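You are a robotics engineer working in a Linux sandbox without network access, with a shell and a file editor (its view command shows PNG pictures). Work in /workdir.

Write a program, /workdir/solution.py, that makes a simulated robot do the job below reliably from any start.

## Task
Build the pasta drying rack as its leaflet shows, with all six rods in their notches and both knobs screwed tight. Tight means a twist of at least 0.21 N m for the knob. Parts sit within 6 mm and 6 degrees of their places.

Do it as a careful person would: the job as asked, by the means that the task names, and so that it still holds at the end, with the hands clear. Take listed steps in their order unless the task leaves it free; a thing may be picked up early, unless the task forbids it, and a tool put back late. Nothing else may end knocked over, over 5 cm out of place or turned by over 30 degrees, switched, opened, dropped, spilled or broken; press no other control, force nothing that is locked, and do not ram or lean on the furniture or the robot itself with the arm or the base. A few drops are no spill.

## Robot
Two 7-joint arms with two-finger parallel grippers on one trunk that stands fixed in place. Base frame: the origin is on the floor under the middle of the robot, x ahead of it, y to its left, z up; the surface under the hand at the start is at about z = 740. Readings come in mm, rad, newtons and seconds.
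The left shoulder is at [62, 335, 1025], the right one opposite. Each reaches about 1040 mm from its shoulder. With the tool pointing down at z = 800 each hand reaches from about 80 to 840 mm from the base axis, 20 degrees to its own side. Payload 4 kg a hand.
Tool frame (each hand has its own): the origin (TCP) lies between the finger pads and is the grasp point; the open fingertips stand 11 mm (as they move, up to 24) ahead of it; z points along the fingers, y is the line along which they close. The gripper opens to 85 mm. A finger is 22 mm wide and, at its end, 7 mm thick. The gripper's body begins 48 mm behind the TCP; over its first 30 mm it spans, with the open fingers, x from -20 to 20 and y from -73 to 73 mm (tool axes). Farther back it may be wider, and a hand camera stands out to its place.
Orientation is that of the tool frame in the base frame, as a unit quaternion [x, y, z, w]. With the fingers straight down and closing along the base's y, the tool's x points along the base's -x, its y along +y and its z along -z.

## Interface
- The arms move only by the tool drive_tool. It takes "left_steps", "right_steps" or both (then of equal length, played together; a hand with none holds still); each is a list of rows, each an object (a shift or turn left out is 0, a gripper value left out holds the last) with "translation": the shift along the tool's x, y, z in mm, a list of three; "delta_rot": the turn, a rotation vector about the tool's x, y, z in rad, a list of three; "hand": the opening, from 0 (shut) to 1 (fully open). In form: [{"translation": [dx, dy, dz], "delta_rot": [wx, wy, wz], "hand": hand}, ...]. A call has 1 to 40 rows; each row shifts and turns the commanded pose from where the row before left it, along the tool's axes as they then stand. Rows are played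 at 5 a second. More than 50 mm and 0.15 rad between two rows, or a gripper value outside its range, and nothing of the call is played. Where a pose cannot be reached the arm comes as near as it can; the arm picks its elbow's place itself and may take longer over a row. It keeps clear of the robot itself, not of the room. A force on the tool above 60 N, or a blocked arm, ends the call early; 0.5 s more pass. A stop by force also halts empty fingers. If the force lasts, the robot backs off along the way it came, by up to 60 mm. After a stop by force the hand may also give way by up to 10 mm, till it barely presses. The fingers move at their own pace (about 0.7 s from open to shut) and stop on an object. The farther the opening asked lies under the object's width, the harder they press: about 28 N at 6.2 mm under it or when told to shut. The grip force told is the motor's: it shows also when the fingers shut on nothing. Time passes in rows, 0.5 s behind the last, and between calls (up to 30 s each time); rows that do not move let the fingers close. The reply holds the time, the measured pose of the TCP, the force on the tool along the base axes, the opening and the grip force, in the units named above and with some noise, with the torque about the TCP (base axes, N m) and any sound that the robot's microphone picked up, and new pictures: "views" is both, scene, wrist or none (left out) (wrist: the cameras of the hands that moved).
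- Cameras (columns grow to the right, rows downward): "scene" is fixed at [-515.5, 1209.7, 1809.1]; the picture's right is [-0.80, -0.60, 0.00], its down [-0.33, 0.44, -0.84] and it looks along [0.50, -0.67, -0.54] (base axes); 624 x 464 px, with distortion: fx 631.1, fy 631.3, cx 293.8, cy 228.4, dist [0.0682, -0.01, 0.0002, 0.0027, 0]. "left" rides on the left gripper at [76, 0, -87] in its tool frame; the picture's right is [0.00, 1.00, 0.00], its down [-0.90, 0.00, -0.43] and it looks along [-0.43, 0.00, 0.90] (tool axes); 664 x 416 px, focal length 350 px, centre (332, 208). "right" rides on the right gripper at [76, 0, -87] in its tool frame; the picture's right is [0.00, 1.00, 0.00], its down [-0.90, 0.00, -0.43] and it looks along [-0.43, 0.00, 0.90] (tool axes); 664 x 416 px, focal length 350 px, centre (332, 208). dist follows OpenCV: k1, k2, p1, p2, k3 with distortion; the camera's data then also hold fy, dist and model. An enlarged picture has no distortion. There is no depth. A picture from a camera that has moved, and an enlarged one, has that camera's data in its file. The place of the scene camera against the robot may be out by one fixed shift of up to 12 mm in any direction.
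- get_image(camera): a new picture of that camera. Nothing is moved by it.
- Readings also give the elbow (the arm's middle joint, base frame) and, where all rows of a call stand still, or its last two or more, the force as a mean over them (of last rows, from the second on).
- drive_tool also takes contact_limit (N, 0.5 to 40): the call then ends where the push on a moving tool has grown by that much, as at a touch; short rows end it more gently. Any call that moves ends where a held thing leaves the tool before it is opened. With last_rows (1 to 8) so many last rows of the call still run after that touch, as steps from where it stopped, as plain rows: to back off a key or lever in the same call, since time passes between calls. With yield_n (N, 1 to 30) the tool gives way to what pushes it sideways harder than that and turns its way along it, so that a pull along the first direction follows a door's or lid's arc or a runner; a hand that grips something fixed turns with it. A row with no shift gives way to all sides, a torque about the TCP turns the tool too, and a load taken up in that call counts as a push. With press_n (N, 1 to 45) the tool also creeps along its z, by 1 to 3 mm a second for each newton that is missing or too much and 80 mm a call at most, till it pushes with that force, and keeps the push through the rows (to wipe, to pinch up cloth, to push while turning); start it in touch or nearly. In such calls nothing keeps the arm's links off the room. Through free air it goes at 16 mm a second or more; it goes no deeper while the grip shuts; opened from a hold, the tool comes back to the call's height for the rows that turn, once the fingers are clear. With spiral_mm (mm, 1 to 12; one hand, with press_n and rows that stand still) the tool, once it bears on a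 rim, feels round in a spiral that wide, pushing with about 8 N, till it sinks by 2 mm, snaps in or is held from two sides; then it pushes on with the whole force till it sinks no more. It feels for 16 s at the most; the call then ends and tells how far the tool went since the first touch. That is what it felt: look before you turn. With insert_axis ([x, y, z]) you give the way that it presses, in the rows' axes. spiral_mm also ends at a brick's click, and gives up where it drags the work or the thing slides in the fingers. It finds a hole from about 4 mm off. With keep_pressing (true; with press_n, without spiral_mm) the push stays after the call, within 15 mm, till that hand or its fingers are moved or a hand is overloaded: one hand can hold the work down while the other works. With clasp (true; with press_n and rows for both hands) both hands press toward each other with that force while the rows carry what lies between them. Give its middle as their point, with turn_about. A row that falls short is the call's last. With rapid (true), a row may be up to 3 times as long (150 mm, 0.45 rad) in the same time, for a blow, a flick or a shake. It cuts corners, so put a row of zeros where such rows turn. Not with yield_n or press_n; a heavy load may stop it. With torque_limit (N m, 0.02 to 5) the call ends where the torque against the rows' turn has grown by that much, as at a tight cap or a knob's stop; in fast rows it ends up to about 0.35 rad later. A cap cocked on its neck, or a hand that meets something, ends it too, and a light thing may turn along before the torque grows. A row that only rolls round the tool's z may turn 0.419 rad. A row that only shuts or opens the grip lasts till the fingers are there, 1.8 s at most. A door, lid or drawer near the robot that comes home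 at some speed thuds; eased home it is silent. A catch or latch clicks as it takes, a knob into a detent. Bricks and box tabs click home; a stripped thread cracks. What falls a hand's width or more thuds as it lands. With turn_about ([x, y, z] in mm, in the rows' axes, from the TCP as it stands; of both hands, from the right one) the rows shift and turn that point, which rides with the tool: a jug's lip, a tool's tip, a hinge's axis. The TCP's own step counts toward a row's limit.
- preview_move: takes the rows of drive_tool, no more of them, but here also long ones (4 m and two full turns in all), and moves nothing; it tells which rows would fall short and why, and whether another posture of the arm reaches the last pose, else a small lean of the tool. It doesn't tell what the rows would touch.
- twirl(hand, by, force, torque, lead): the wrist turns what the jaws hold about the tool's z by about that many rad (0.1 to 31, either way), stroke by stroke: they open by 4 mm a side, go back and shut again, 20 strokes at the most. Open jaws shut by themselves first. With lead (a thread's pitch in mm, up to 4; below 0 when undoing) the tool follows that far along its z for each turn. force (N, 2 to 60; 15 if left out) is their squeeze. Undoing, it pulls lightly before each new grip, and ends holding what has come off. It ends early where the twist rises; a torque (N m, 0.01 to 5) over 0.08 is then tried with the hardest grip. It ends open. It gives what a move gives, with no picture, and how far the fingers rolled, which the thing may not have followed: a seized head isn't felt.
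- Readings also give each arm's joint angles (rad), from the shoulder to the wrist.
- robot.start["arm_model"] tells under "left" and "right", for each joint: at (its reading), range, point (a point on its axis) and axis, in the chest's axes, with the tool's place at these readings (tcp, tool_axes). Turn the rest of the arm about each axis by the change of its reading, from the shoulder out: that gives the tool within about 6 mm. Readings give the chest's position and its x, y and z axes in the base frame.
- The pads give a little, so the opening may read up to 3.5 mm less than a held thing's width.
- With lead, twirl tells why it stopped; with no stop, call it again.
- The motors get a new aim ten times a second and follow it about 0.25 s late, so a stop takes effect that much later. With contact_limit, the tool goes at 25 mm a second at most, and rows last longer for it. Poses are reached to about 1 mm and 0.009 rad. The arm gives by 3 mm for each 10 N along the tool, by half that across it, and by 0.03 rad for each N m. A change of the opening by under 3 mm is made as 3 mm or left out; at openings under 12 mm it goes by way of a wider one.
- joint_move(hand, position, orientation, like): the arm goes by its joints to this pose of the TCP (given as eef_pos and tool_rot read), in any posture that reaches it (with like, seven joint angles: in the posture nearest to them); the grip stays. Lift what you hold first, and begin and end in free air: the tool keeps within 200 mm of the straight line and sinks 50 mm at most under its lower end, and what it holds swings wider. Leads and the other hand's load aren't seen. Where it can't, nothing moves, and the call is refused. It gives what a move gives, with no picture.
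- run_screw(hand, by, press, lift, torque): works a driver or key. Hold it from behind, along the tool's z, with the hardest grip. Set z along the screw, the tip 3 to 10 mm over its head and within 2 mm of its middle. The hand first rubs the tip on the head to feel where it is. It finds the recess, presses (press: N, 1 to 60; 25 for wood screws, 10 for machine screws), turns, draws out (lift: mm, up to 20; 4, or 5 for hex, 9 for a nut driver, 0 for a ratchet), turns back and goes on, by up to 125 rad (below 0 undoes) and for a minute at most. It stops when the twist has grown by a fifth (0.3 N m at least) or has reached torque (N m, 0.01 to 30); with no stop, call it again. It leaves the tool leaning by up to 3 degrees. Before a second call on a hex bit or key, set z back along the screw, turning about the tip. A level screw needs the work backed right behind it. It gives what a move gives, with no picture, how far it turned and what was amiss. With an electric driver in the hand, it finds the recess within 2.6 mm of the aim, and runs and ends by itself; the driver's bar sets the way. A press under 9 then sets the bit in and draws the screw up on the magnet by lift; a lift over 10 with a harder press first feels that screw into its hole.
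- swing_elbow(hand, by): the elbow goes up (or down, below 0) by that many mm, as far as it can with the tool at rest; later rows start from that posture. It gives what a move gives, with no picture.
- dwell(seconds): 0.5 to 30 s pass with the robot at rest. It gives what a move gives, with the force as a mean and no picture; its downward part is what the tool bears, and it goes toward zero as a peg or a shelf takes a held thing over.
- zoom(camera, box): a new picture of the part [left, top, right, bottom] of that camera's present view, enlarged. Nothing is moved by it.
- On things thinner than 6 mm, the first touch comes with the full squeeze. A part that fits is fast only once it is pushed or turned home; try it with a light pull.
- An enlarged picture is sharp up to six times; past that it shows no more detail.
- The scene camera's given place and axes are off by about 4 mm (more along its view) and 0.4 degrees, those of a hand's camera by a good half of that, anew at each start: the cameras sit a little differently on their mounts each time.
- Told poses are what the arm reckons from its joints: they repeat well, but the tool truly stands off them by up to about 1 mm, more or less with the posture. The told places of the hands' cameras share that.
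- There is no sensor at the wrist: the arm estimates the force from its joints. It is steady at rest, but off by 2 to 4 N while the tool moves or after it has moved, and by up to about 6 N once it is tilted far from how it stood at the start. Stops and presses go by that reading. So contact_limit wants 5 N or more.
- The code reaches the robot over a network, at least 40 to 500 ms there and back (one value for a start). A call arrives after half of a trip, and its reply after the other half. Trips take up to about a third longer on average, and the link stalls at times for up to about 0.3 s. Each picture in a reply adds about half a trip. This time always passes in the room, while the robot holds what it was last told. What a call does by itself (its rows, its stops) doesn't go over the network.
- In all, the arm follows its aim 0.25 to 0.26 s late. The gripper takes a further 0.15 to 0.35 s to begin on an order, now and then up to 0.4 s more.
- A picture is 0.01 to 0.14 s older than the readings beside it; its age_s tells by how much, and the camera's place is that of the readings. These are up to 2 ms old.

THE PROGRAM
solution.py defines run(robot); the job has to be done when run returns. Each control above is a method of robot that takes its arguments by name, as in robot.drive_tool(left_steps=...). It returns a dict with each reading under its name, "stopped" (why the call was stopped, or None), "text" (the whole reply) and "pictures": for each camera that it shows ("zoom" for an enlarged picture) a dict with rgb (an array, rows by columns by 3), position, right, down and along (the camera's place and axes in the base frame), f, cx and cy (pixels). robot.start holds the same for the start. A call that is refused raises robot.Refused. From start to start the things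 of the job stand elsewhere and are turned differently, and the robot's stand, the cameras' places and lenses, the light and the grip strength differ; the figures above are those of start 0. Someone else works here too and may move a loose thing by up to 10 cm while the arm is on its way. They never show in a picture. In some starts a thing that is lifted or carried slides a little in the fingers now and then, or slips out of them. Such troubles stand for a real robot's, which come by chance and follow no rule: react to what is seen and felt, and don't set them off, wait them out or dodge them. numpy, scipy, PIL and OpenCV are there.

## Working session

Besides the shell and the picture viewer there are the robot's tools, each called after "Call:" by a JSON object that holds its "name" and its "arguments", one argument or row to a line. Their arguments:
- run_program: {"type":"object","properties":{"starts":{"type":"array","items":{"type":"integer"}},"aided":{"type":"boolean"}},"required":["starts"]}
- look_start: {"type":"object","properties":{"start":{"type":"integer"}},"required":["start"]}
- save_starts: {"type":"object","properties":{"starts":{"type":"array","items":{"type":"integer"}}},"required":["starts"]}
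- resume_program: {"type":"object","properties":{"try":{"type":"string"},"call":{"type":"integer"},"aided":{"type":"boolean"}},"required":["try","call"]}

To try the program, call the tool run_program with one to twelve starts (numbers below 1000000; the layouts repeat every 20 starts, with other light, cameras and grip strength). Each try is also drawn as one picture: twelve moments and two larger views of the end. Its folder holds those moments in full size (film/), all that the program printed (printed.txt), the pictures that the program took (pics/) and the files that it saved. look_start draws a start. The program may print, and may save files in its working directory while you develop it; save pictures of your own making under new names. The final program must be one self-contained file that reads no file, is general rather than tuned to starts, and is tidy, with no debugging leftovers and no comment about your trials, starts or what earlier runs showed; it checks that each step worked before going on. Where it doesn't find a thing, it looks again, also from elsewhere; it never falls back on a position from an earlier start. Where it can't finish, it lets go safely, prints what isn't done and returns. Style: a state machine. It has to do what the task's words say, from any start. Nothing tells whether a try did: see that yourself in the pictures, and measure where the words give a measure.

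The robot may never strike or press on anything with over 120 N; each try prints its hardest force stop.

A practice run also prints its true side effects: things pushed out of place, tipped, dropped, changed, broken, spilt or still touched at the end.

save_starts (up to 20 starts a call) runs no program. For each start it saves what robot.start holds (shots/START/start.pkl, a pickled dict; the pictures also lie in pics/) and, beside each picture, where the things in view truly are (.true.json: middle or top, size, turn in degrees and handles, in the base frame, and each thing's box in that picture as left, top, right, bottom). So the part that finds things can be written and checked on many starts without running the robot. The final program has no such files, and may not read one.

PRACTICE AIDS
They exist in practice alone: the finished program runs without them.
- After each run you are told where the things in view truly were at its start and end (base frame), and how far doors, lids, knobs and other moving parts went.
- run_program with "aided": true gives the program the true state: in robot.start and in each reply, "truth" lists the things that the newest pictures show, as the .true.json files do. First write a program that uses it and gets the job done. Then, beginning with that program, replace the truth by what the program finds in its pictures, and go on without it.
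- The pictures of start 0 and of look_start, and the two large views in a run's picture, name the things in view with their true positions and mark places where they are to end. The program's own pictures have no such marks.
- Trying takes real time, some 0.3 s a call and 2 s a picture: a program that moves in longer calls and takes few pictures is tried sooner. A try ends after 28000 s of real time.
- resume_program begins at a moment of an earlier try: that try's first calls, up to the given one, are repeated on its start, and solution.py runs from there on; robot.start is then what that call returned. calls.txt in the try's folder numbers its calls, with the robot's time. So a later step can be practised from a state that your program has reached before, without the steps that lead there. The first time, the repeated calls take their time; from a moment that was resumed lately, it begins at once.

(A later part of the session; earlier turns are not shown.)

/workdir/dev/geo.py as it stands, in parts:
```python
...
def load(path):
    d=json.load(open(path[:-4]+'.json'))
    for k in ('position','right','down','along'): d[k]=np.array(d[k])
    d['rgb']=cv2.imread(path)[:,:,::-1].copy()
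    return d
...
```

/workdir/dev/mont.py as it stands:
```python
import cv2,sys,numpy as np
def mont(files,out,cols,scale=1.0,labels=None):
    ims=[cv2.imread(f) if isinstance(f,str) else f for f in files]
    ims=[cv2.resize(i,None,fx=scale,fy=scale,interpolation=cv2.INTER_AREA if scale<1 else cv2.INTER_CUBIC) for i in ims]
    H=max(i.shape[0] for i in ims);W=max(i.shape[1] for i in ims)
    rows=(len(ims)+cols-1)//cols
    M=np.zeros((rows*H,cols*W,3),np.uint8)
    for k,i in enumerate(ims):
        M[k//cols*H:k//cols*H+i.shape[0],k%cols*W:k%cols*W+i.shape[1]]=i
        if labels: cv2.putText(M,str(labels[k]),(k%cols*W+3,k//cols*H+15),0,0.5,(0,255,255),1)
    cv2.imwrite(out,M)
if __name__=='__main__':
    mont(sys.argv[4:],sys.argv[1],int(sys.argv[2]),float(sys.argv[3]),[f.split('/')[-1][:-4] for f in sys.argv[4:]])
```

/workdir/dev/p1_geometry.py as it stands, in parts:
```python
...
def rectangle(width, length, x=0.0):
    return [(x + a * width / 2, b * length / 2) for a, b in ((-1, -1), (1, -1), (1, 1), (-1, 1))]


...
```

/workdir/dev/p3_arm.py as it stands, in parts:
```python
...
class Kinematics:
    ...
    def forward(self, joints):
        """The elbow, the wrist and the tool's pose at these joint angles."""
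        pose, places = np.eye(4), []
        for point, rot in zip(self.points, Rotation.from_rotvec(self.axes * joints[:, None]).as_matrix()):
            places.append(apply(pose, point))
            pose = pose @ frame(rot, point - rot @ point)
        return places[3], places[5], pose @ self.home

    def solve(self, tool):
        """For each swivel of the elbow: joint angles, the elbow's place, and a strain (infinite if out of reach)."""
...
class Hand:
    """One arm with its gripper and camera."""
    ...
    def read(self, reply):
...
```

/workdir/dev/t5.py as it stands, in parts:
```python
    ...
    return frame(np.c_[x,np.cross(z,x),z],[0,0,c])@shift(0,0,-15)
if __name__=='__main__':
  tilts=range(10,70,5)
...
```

```bash
cd /workdir; ls runs runs/008_start7 start0/pics shots/0 shots/0/pics; cat shots/7/pics/*scene.true.json | head -80; cat runs/008_start7/log.txt | cut -c1-220 | tail -60
```

```text
runs:
002_start8
003_start1
004_start1
005_start7
006_start7
007_start4
007_start7
008_start7

runs/008_start7:
calls.txt
film
film.png
fits.pkl
log.txt
pics
printed.txt
solution.py
v001.pkl
v002.pkl
v003.pkl
v004.pkl
v005.pkl
v006.pkl
v007.pkl
v008.pkl
v009.pkl
v010.pkl
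v011.pkl
v012.pkl
v013.pkl
v014.pkl
v015.pkl

shots/0:
pics
start.pkl

shots/0/pics:
000_left.json
000_left.png
000_left.true.json
000_right.json
000_right.png
000_right.true.json
000_scene.json
000_scene.png
000_scene.true.json

start0/pics:
000_left.json
000_left.png
000_right.json
000_right.png
000_scene.json
000_scene.png
{"time_s": 0.0, "things": [{"name": "rack base", "centre": [432.0, 129.0, 767.0], "size": [280.0, 170.0, 54.0], "yaw": -94.0, "tilt": 0, "foot_top_z": [740.0, 794.0], "box": [205, 198, 300, 285]}, {"name": "post", "centre": [437.0, 346.0, 764.0], "size": [18.0, 28.0, 224.0], "yaw": 89.0, "tilt": 90, "foot_top_z": [750.0, 778.0], "box": [181, 269, 249, 311]}, {"name": "notched arm", "centre": [442.0, 476.0, 761.0], "size": [26.0, 224.0, 22.0], "yaw": -91.0, "tilt": 0, "foot_top_z": [750.0, 772.0], "box": [146, 298, 221, 348]}, {"name": "keeper strip", "centre": [487.0, -195.0, 763.0], "size": [26.0, 224.0, 10.0], "yaw": 178.0, "tilt": 0, "foot_top_z": [758.0, 768.0], "box": [275, 142, 317, 187]}, {"name": "post", "centre": [438.0, 408.0, 764.0], "size": [18.0, 28.0, 224.0], "yaw": 89.0, "tilt": 90, "foot_top_z": [750.0, 778.0], "box": [166, 285, 237, 327]}, {"name": "notched arm", "centre": [383.0, 559.0, 761.0], "size": [26.0, 224.0, 22.0], "yaw": 111.0, "tilt": 0, "foot_top_z": [750.0, 772.0], "box": [137, 344, 227, 370]}, {"name": "keeper strip", "centre": [532.0, -197.0, 763.0], "size": [26.0, 224.0, 10.0], "yaw": 178.0, "tilt": 0, "foot_top_z": [758.0, 768.0], "box": [263, 138, 305, 182]}, {"name": "rod", "centre": [258.0, -189.0, 764.0], "size": [236.0, 12.0, 12.0], "yaw": -92.0, "tilt": 11, "foot_top_z": [757.0, 771.0], "box": [339, 167, 378, 215]}, {"name": "rod", "centre": [295.0, -190.0, 764.0], "size": [236.0, 12.0, 12.0], "yaw": -92.0, "tilt":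 11, "foot_top_z": [757.0, 771.0], "box": [335, 163, 368, 203]}, {"name": "rod", "centre": [332.0, -191.0, 764.0], "size": [236.0, 12.0, 12.0], "yaw": -92.0, "tilt": 11, "foot_top_z": [757.0, 771.0], "box": [331, 159, 358, 191]}, {"name": "rod", "centre": [369.0, -192.0, 764.0], "size": [236.0, 12.0, 12.0], "yaw": -92.0, "tilt": 11, "foot_top_z": [757.0, 771.0], "box": [325, 154, 348, 180]}, {"name": "rod", "centre": [406.0, -193.0, 764.0], "size": [236.0, 12.0, 12.0], "yaw": -92.0, "tilt": 11, "foot_top_z": [757.0, 771.0], "box": [317, 150, 338, 174]}, {"name": "rod", "centre": [443.0, -194.0, 764.0], "size": [236.0, 12.0, 12.0], "yaw": -92.0, "tilt": 11, "foot_top_z": [757.0, 771.0], "box": [310, 147, 328, 168]}, {"name": "knob", "centre": [287.0, 303.0, 755.0], "size": [32.0, 32.0, 20.0], "yaw": -180.0, "tilt": 90, "foot_top_z": [734.0, 776.0], "box": [262, 295, 275, 306]}, {"name": "knob", "centre": [250.0, 452.0, 760.0], "size": [32.0, 32.0, 20.0], "yaw": -17.0, "tilt": 0, "foot_top_z": [750.0, 770.0], "box": [243, 341, 256, 355]}, {"name": "pasta rack leaflet", "centre": [719.0, 215.0, 873.0], "size": [420.0, 193.0, 265.0], "yaw": -82.0, "tilt": 0, "foot_top_z": [740.0, 1005.0], "box": [83, 108, 222, 285]}]}jump [435.5, 129.3, 973.9] [180.0, -12.0, 180.0] c 0.10 dq [-0.    0.02 -0.01 -0.01  0.02 -0.01 -0.01] err [0.38 0.56 0.17 -0.01 -0.36 0.11] dt 1.5
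jump [431.7, 119.1, 915.2] [-90.0, -2.0, -180.0] c 0.00 dq [-0.04 -0.   -0.05  0.    0.02 -0.   -0.02] err [-0.27 0.03 0.15 -0.00 0.15 0.16] dt 4.8
jump [428.5, 128.7, 973.9] [-0.0, -12.0, 180.0] c 0.04 dq [-0.06 -0.03 -0.07  0.01  0.04  0.   -0.03] err [0.19 -0.14 -0.38 0.00 -0.02 -0.00] dt 5.4
jump [435.6, 138.2, 915.2] [70.0, -2.0, 180.0] c 0.00 dq [ 0.01 -0.    0.02  0.   -0.   -0.    0.01] err [0.21 0.22 -0.24 -0.21 0.14 0.04] dt 4.5
jump [431.7, 209.4, 934.8] [-90.0, -37.0, -180.0] c 0.06 dq [-0.  0. -0. -0.  0.  0. -0.] err [0.20 -0.71 -0.32 -0.05 0.07 -0.10] dt 12.3
calibrated left [-0.30 0.34 -3.33 -0.24 0.03 -0.09] [432.4, 128.6, 792.9] [-94.2, -0.1, 0.2]
jump [436.5, 340.6, 925.9] [-90.0, -7.2, -180.0] c 0.00 dq [ 0.    0.    0.01 -0.   -0.    0.    0.01] err [0.37 -0.29 0.18 -0.02 0.10 0.24] dt 3.3
   fit post [6] [436.9, 345.8, 762.6] [88.8, -0.2, 90.1] d [-0.20 -1.41 -0.13 0.08 -0.16 0.19] sup 0.92 len 727
opt 35 0 inf
opt 35 180 2.145594424334794
opt 45 0 inf
opt 45 180 3.1233311970168756
opt 55 0 inf
opt 55 180 inf
jump [481.5, 344.6, 900.3] [179.0, -35.1, 179.8] c 1.39 dq [ 0.02 -0.01  0.03  0.02 -0.01  0.01  0.02] err [0.41 -0.14 -0.15 0.01 0.09 0.22] dt 13.7
   fit post [7] [436.7, 346.2, 762.8] [88.8, -0.2, 90.2] d [0.38 0.25 -0.16 0.10 -0.03 -0.04] sup 0.93 len 404
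grip 17.9 24.9 [ 3.38 -1.02  1.85] held [-7.6, -1.4, 9.5] [89.9, -0.2, -124.9]
   fit post [8] [436.3, 347.1, 893.4] [88.8, 0.2, 91.1] d [1.32 0.35 0.00 0.79 -0.33 -0.30] sup 0.96 len 176
held [-7.4, -0.0, 9.2] [90.3, -0.3, -124.1]
jump [411.9, 14.9, 998.1] [176.6, 56.1, -179.6] c 1.21 dq [-0.01 -0.   -0.01  0.    0.01 -0.01 -0.  ] err [0.04 0.33 0.19 0.30 0.10 -0.07] dt 14.2
   fit post [9] [423.9, 14.3, 930.1] [86.0, 0.0, -1.1] d [0.02 -0.53 0.00 -0.69 0.09 -0.00] sup 0.98 len 167
held [-7.7, -0.0, 9.7] [90.3, -0.3, -124.8]
   fit base [9] [431.3, 128.9, 792.6] [-94.2, -0.1, 0.2] d [-0.20 -1.13 -0.26 -0.06 0.00 0.04] sup 0.96 len 166
settled [0.01 -0.16 -0.34 0.03 0.10 0.27]
   fit post [10] [423.1, 14.4, 908.5] [86.1, 0.3, -0.4] d [0.05 -0.22 0.00 -0.28 0.04 -0.00] sup 0.98 len 167
held [-7.8, 0.0, 9.8] [90.2, -0.4, -125.1]
   fit base [10] [431.5, 129.0, 792.6] [-94.1, -0.1, 0.2] d [-0.10 0.12 0.01 0.00 -0.01 0.08] sup 0.95 len 175
settled [-0.14 -0.29 0.16 0.01 0.03 -0.28]
down [0.23 0.25 32.13 0.16 0.14 -0.33] [-3.21  1.79 -1.68] 17.9
down [0.30 0.28 22.37 0.02 -0.02 -0.13] [-1.7   0.84 -0.97] 17.9
down [0.32 0.30 12.47 0.02 -0.02 -0.13] [-2.39  2.35 -0.95] 17.9
down [0.16 0.12 2.76 0.02 -0.02 -0.13] [-2.95  1.12 -0.59] 17.9
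down [-0.24 -0.00 0.59 -0.09 0.08 -0.18] [-3.98  1.52  7.32] 17.9
   fit post [11] [423.1, 14.5, 869.5] [85.7, 0.5, -0.4] d [0.25 -0.02 -0.00 -0.11 0.30 -0.06] sup 0.65 len 183
jump [419.2, 15.1, 1024.0] [175.9, 2.8, 180.0] c 0.00 dq [-0.02  0.   -0.03  0.    0.01 -0.   -0.01] err [-0.35 0.48 0.12 0.02 0.05 0.02] dt 5.3
   fit base [12] [431.6, 128.2, 792.6] [-94.2, -0.2, 0.1] d [0.80 0.14 -0.01 -0.04 -0.04 -0.07] sup 0.92 len 405
   fit post [12] [423.3, 13.5, 868.8] [85.6, 0.1, 0.3] d [-0.17 -0.25 -0.13 0.39 -0.03 -0.20] sup 0.83 len 275
post in base [115.2, 0.2, 75.9] [179.8, -0.0, 0.4]
jump [437.5, 402.6, 925.9] [-90.0, -7.2, -180.0] c 0.00 dq [-0.01 -0.   -0.01  0.    0.   -0.    0.01] err [-0.11 0.01 0.02 0.07 0.02 0.17] dt 3.3
   fit post [13] [438.7, 407.7, 762.6] [88.9, 0.0, 90.1] d [-0.24 -1.37 0.71 0.08 -0.06 -0.00] sup 0.91 len 728
opt 35 0 inf
opt 35 180 inf
opt 45 0 inf
opt 45 180 inf
opt 55 0 inf
opt 55 180 inf
jump [483.3, 406.9, 900.4] [178.9, -35.1, -180.0] c 1.03 dq [ 0.02 -0.01  0.03  0.02 -0.01  0.    0.02] err [-0.08 0.47 0.29 -0.21 -0.16 0.20] dt 14.1
   fit post [14] [438.1, 408.1, 762.7] [88.9, 0.0, 90.1] d [0.38 0.09 -0.58 0.07 -0.05 -0.03] sup 0.92 len 404
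grip 17.9 24.6 [ 1.86 -1.55 -0.73] held [-8.7, -0.9, 10.6] [89.8, -0.1, -125.1]
   fit post [15] [438.1, 408.9, 893.1] [88.8, 0.3, 91.4] d [1.04 1.09 0.00 1.30 -0.08 -0.23] sup 0.93 len 176
held [-8.1, 0.1, 9.7] [90.0, -0.3, -123.8]
```

View /workdir/start0/pics/000_scene.png

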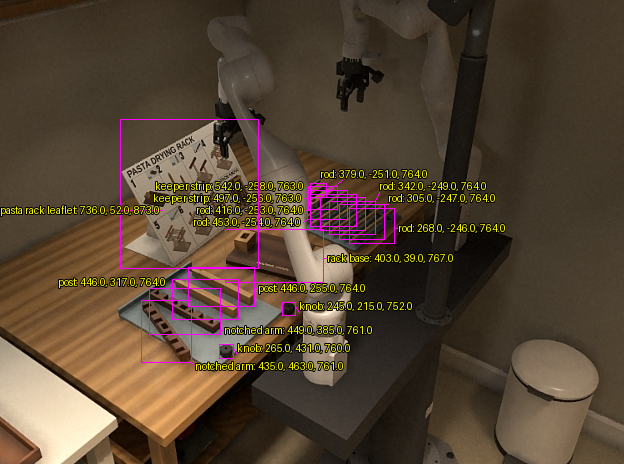

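```bash
cd /workdir; cat > dev/lay.py <<'E'
import json,glob,numpy as np,cv2
def things(n):
    out=[]
    for f in glob.glob(f'/workdir/shots/{n}/pics/*.true.json'):
        for t in json.load(open(f))['things']:
            if not any(o['name']==t['name'] and o['centre']==t['centre'] for o in out): out.append(t)
    return out
if __name__=='__main__':
    ims=[]
    for n in range(20):
        T=things(n); s=0.33
        im=np.full((int(700*s),int(1150*s),3),255,np.uint8)
        P=lambda x,y:(int((720-y)*s*16),int((880-x)*s*16))
        cv2.line(im,P(220,720),P(220,-430),(200,200,200),1,cv2.LINE_AA,4)
        for t in T:
            a,b,c=t['size']
            if t['name']=='post': b=c
            R=np.radians(t['yaw']); ux=np.array([np.cos(R),np.sin(R)]); uy=np.array([-ux[1],ux[0]])
            pts=[np.array(t['centre'][:2])+i*a/2*ux+j*b/2*uy for i,j in((1,1),(1,-1),(-1,-1),(-1,1))]
            col={'post':(0,140,200),'notched arm':(0,0,160),'knob':(0,0,0),'rod':(0,160,0),'keeper strip':(160,0,160)}.get(t['name'],(160,100,0))
            cv2.polylines(im,[np.array([P(*p) for p in pts])],True,col,1,cv2.LINE_AA,4)
            if t['name'] in('knob','notched arm') and t['tilt']: cv2.putText(im,str(t['tilt']),tuple(v//16+6 for v in P(*t['centre'][:2])),0,0.35,(255,0,0),1)
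        cv2.putText(im,f'{n} ({len(T)})',(3,14),0,0.5,(0,0,255),1); cv2.rectangle(im,(0,0),(im.shape[1]-1,im.shape[0]-1),(0,0,0))
        ims.append(im)
        print(n,[(t['name'][:4],[int(v) for v in t['centre']],int(t['yaw']),t['tilt']) for t in T if t['name'] in('knob','notched arm')])
    cv2.imwrite('/workdir/dev/m1.png',np.vstack([np.hstack(ims[i:i+4]) for i in range(0,20,4)]))
E
python3 dev/lay.py
```

```text
0 [('notc', [449, 385, 761], -90, 0), ('notc', [435, 463, 761], 71, 0), ('knob', [265, 431, 760], -77, 0), ('knob', [245, 215, 752], 122, 10)]
1 [('notc', [449, 485, 761], -90, 0), ('notc', [449, 549, 761], -90, 0), ('knob', [243, 527, 755], -12, 36), ('knob', [259, 409, 760], 91, 0)]
2 [('notc', [441, 492, 761], -88, 0), ('notc', [363, 587, 761], 93, 0), ('knob', [299, 376, 760], -174, 0), ('knob', [250, 414, 760], 1, 0)]
3 [('notc', [449, 485, 761], -90, 0), ('notc', [240, 556, 757], -174, 17), ('knob', [283, 340, 760], 66, 0), ('knob', [520, 602, 755], 172, 90)]
4 [('notc', [438, 492, 761], -92, 0), ('notc', [348, 594, 761], 92, 0), ('knob', [285, 399, 760], 25, 0), ('knob', [235, 311, 755], -170, 90)]
5 [('notc', [499, 435, 761], -90, 0), ('notc', [545, 523, 761], -68, 0), ('knob', [285, 299, 755], -84, 90), ('knob', [366, 522, 760], -76, 0)]
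6 [('notc', [499, 485, 761], -90, 0), ('notc', [503, 588, 761], -120, 9), ('knob', [305, 606, 755], 8, 90), ('knob', [347, 483, 760], -34, 0)]
7 [('notc', [442, 476, 761], -91, 0), ('notc', [383, 559, 761], 111, 0), ('knob', [287, 303, 755], -180, 90), ('knob', [250, 452, 760], -17, 0)]
8 [('notc', [449, 485, 761], -90, 0), ('notc', [449, 549, 761], -90, 0), ('knob', [258, 333, 760], 37, 0), ('knob', [266, 430, 760], 126, 0)]
9 [('notc', [449, 435, 761], -90, 0), ('notc', [459, 547, 759], 72, 11), ('knob', [256, 500, 760], -132, 0), ('knob', [296, 251, 755], 3, 90)]
10 [('notc', [438, 503, 761], -87, 0), ('notc', [360, 591, 761], -84, 0), ('knob', [270, 508, 760], -82, 0), ('knob', [292, 317, 755], -170, 90)]
11 [('notc', [447, 497, 761], -90, 0), ('notc', [447, 561, 761], -90, 0), ('knob', [231, 520, 755], 80, 90), ('knob', [253, 414, 760], 7, 0)]
12 [('notc', [449, 435, 761], -90, 0), ('notc', [380, 546, 759], -75, 12), ('knob', [228, 422, 755], 103, 90)]
13 [('notc', [436, 459, 761], -88, 0), ('notc', [433, 523, 761], -88, 0), ('knob', [280, 521, 760], -60, 0), ('knob', [257, 402, 760], 136, 0)]
14 [('notc', [375, 469, 761], -80, 0), ('notc', [430, 537, 761], -91, 0), ('knob', [280, 319, 760], -5, 0)]
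15 [('notc', [449, 485, 761], -90, 0), ('notc', [449, 549, 761], -90, 0), ('knob', [301, 550, 760], -45, 0), ('knob', [290, 461, 760], -149, 0)]
16 [('notc', [343, 569, 761], -1, 0), ('notc', [527, 597, 758], 98, 16), ('knob', [508, 519, 760], -132, 0), ('knob', [495, 463, 760], 14, 0)]
17 [('notc', [436, 378, 761], -87, 0), ('notc', [445, 474, 761], -101, 0), ('knob', [282, 367, 760], -41, 0), ('knob', [283, 449, 760], 143, 0)]
18 [('notc', [428, 426, 761], 87, 0), ('notc', [549, 499, 761], -90, 0), ('knob', [332, 492, 755], -84, 90), ('knob', [371, 296, 760], -150, 0)]
19 [('notc', [433, 497, 761], -92, 0), ('notc', [435, 561, 761], -92, 0), ('knob', [247, 572, 760], -168, 0), ('knob', [261, 454, 760], -84, 0)]
```

View /workdir/dev/m1.png

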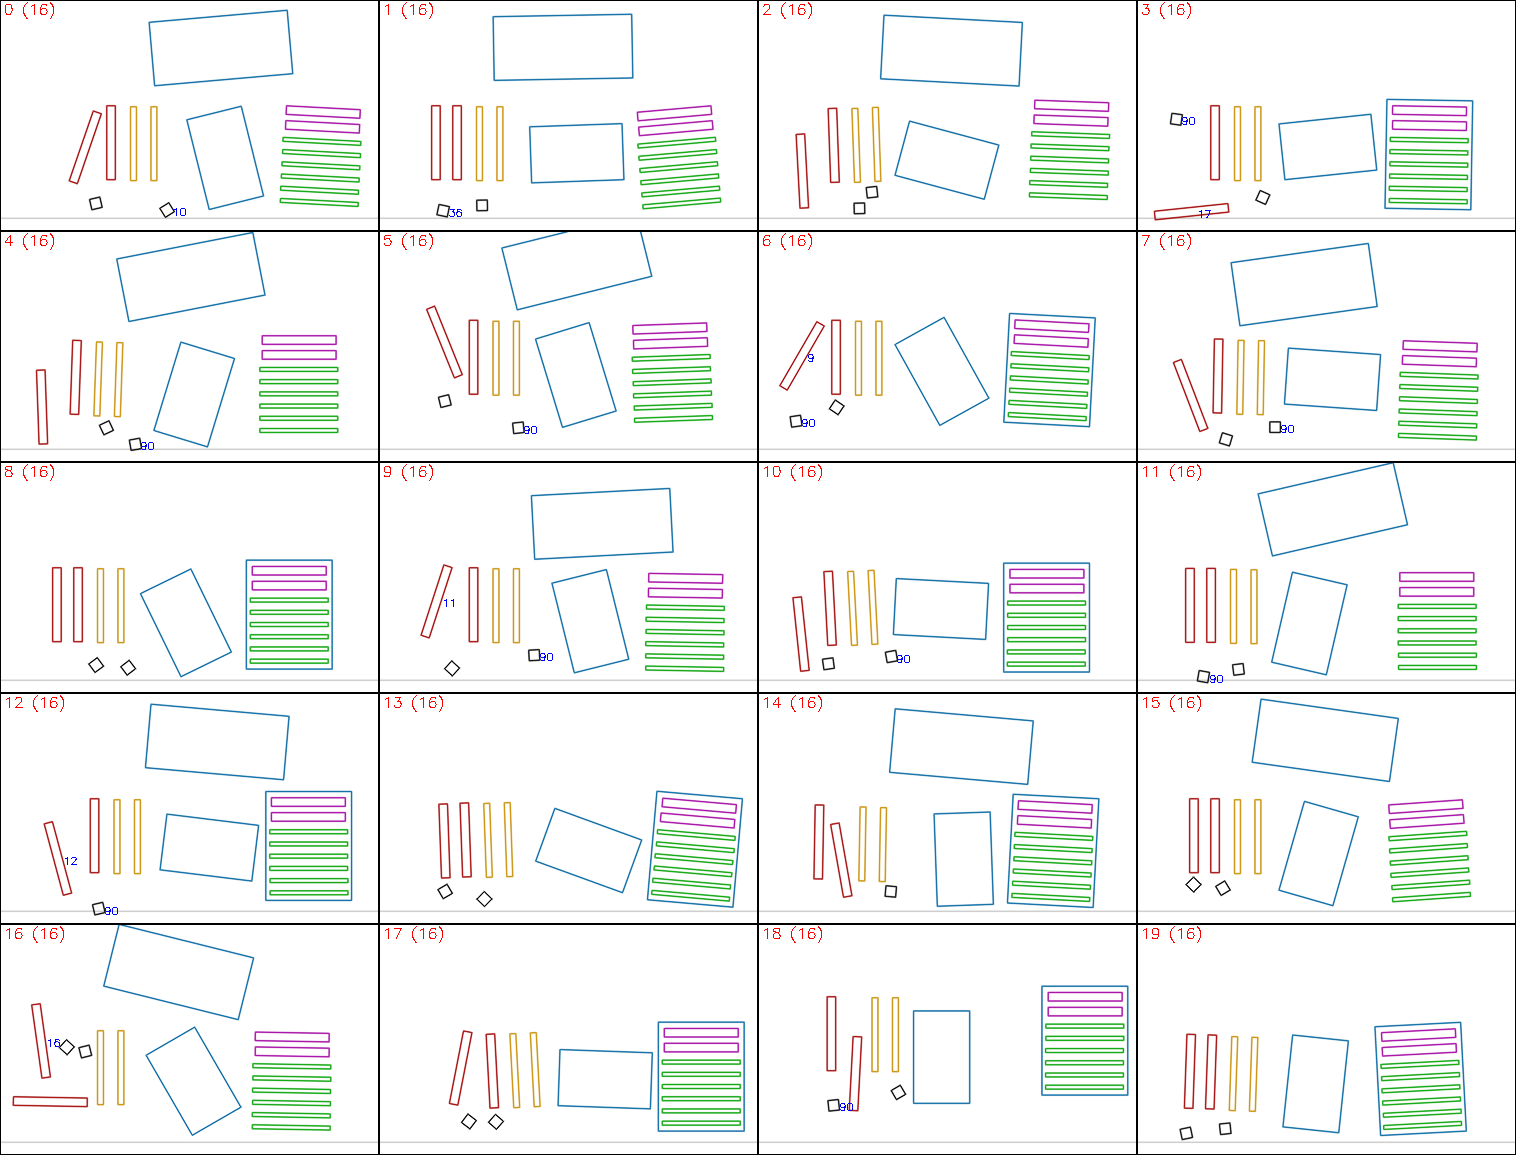

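```bash
cd /workdir; python3 - <<'E'
import pickle,numpy as np,time,glob
for f in sorted(glob.glob('dev/p[1-3]_*.py'))+['dev/dbg.py']: exec(open(f).read())
s=pickle.load(open('shots/0/start.pkl','rb'))
print(s.keys()); print(np.round(s['arm_model']['left']['range'],2).tolist())
class R: start=s
for n in range(0,20,3):
    R.start=pickle.load(open(f'shots/{n}/start.pkl','rb'))
    L=Hand(R,'left'); Rr=Hand(R,'right'); print(n,L.arm.shoulder,Rr.arm.shoulder,L.tool[:3,3],Rr.tool[:3,3],L.arm.upper,L.arm.fore,L.arm.wrist,L.arm.points[0])
t=time.time()
for i in range(200): L.arm.solve(L.tool)
print((time.time()-t)/200); t=time.time()
for i in range(200): L.arm.forward(L.joints)
print((time.time()-t)/200)
E
ls runs/004_start1/pics | head -50; python3 dev/mont.py dev/m1.png 2 1 shots/3/pics/000_right.png runs/008_start7/pics/$(ls runs/008_start7/pics | grep png | sed -n 9p) runs/008_start7/pics/$(ls runs/008_start7/pics | grep png | sed -n 13p) shots/16/pics/000_left.png
```

```text
dict_keys(['stopped', 'text', 'clock', 'left_eef_pos', 'left_tool_rot', 'left_contact_force', 'left_torque', 'left_grip_width', 'left_finger_force', 'left_joint angles', 'left_elbow', 'right_eef_pos', 'right_tool_rot', 'right_contact_force', 'right_torque', 'right_grip_width', 'right_finger_force', 'right_joint angles', 'right_elbow', 'chest position', 'chest axes', 'pictures', 'arm_model'])
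[[-3.05, 3.05], [-2.2, 2.2], [-3.05, 3.05], [0.03, 2.53], [-3.05, 3.05], [-2.04, 2.04], [-3.05, 3.05]]
0 [  59.87  329.92 1024.9 ] [  60.13 -330.08 1024.9 ] [ 541.    55.  1061.7] [ 442.3 -375.1 1075.5] 420.76013663819845 314.4034178651391 309.50113505345485 [ 59.87 329.92 896.5 ]
3 [  59.97  330.02 1024.5 ] [  60.23 -329.98 1024.5 ] [ 445.7  114.4 1046.9] [ 491.7 -231.2 1000.9] 420.80452513836826 314.40396794994035 309.499973366758 [ 59.97 330.02 896.1 ]
6 [  59.87  330.12 1024.8 ] [  60.13 -329.88 1024.8 ] [ 431.8  158.3 1095.1] [ 457.1 -293.8 1045.5] 420.75119632380756 314.4076427560767 309.49996521673756 [ 59.87 330.12 896.4 ]
9 [  60.1  329.8 1024.9] [  60.1 -330.2 1024.9] [ 452.3   84.  1049.9] [ 490.1 -391.5 1033.2] 420.7251069819513 314.3686999743986 309.50000637504263 [ 60.1 329.8 896.5]
12 [  59.77  330.12 1024.7 ] [  60.03 -329.88 1024.7 ] [533.5 104.3 995.3] [ 536.4 -460.  1020.4] 420.73154430412296 314.3797144657108 309.50003150740577 [ 59.77 330.12 896.3 ]
15 [  59.77  330.12 1024.8 ] [  60.03 -329.88 1024.8 ] [ 514.5  174.5 1025.1] [ 514.  -354.1 1001.2] 420.7335660184881 314.3940750622023 309.49997304102726 [ 59.77 330.12 896.4 ]
18 [  60.1  330.  1024.7] [  60.1 -330.  1024.7] [ 458.    42.8 1000.2] [ 435.9 -324.8 1089.2] 420.70746106749016 314.34016565940647 309.499999431172 [ 60.1 330.  896.3]
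0.00024460792541503907
7.359504699707031e-05
000_left.json
000_left.png
000_right.json
000_right.png
000_scene.json
000_scene.png
004_left.json
004_left.png
005_zoom.json
005_zoom.png
011_left.json
011_left.png
012_zoom.json
012_zoom.png
014_left.json
014_left.png
015_zoom.json
015_zoom.png
017_left.json
017_left.png
018_zoom.json
018_zoom.png
021_left.json
021_left.png
022_zoom.json
022_zoom.png
024_left.json
024_left.png
025_zoom.json
025_zoom.png
027_left.json
027_left.png
028_zoom.json
028_zoom.png
031_left.json
031_left.png
032_zoom.json
032_zoom.png
034_left.json
034_left.png
035_zoom.json
035_zoom.png
038_left.json
038_left.png
039_zoom.json
039_zoom.png
042_right.json
042_right.png
043_zoom.json
043_zoom.png
```

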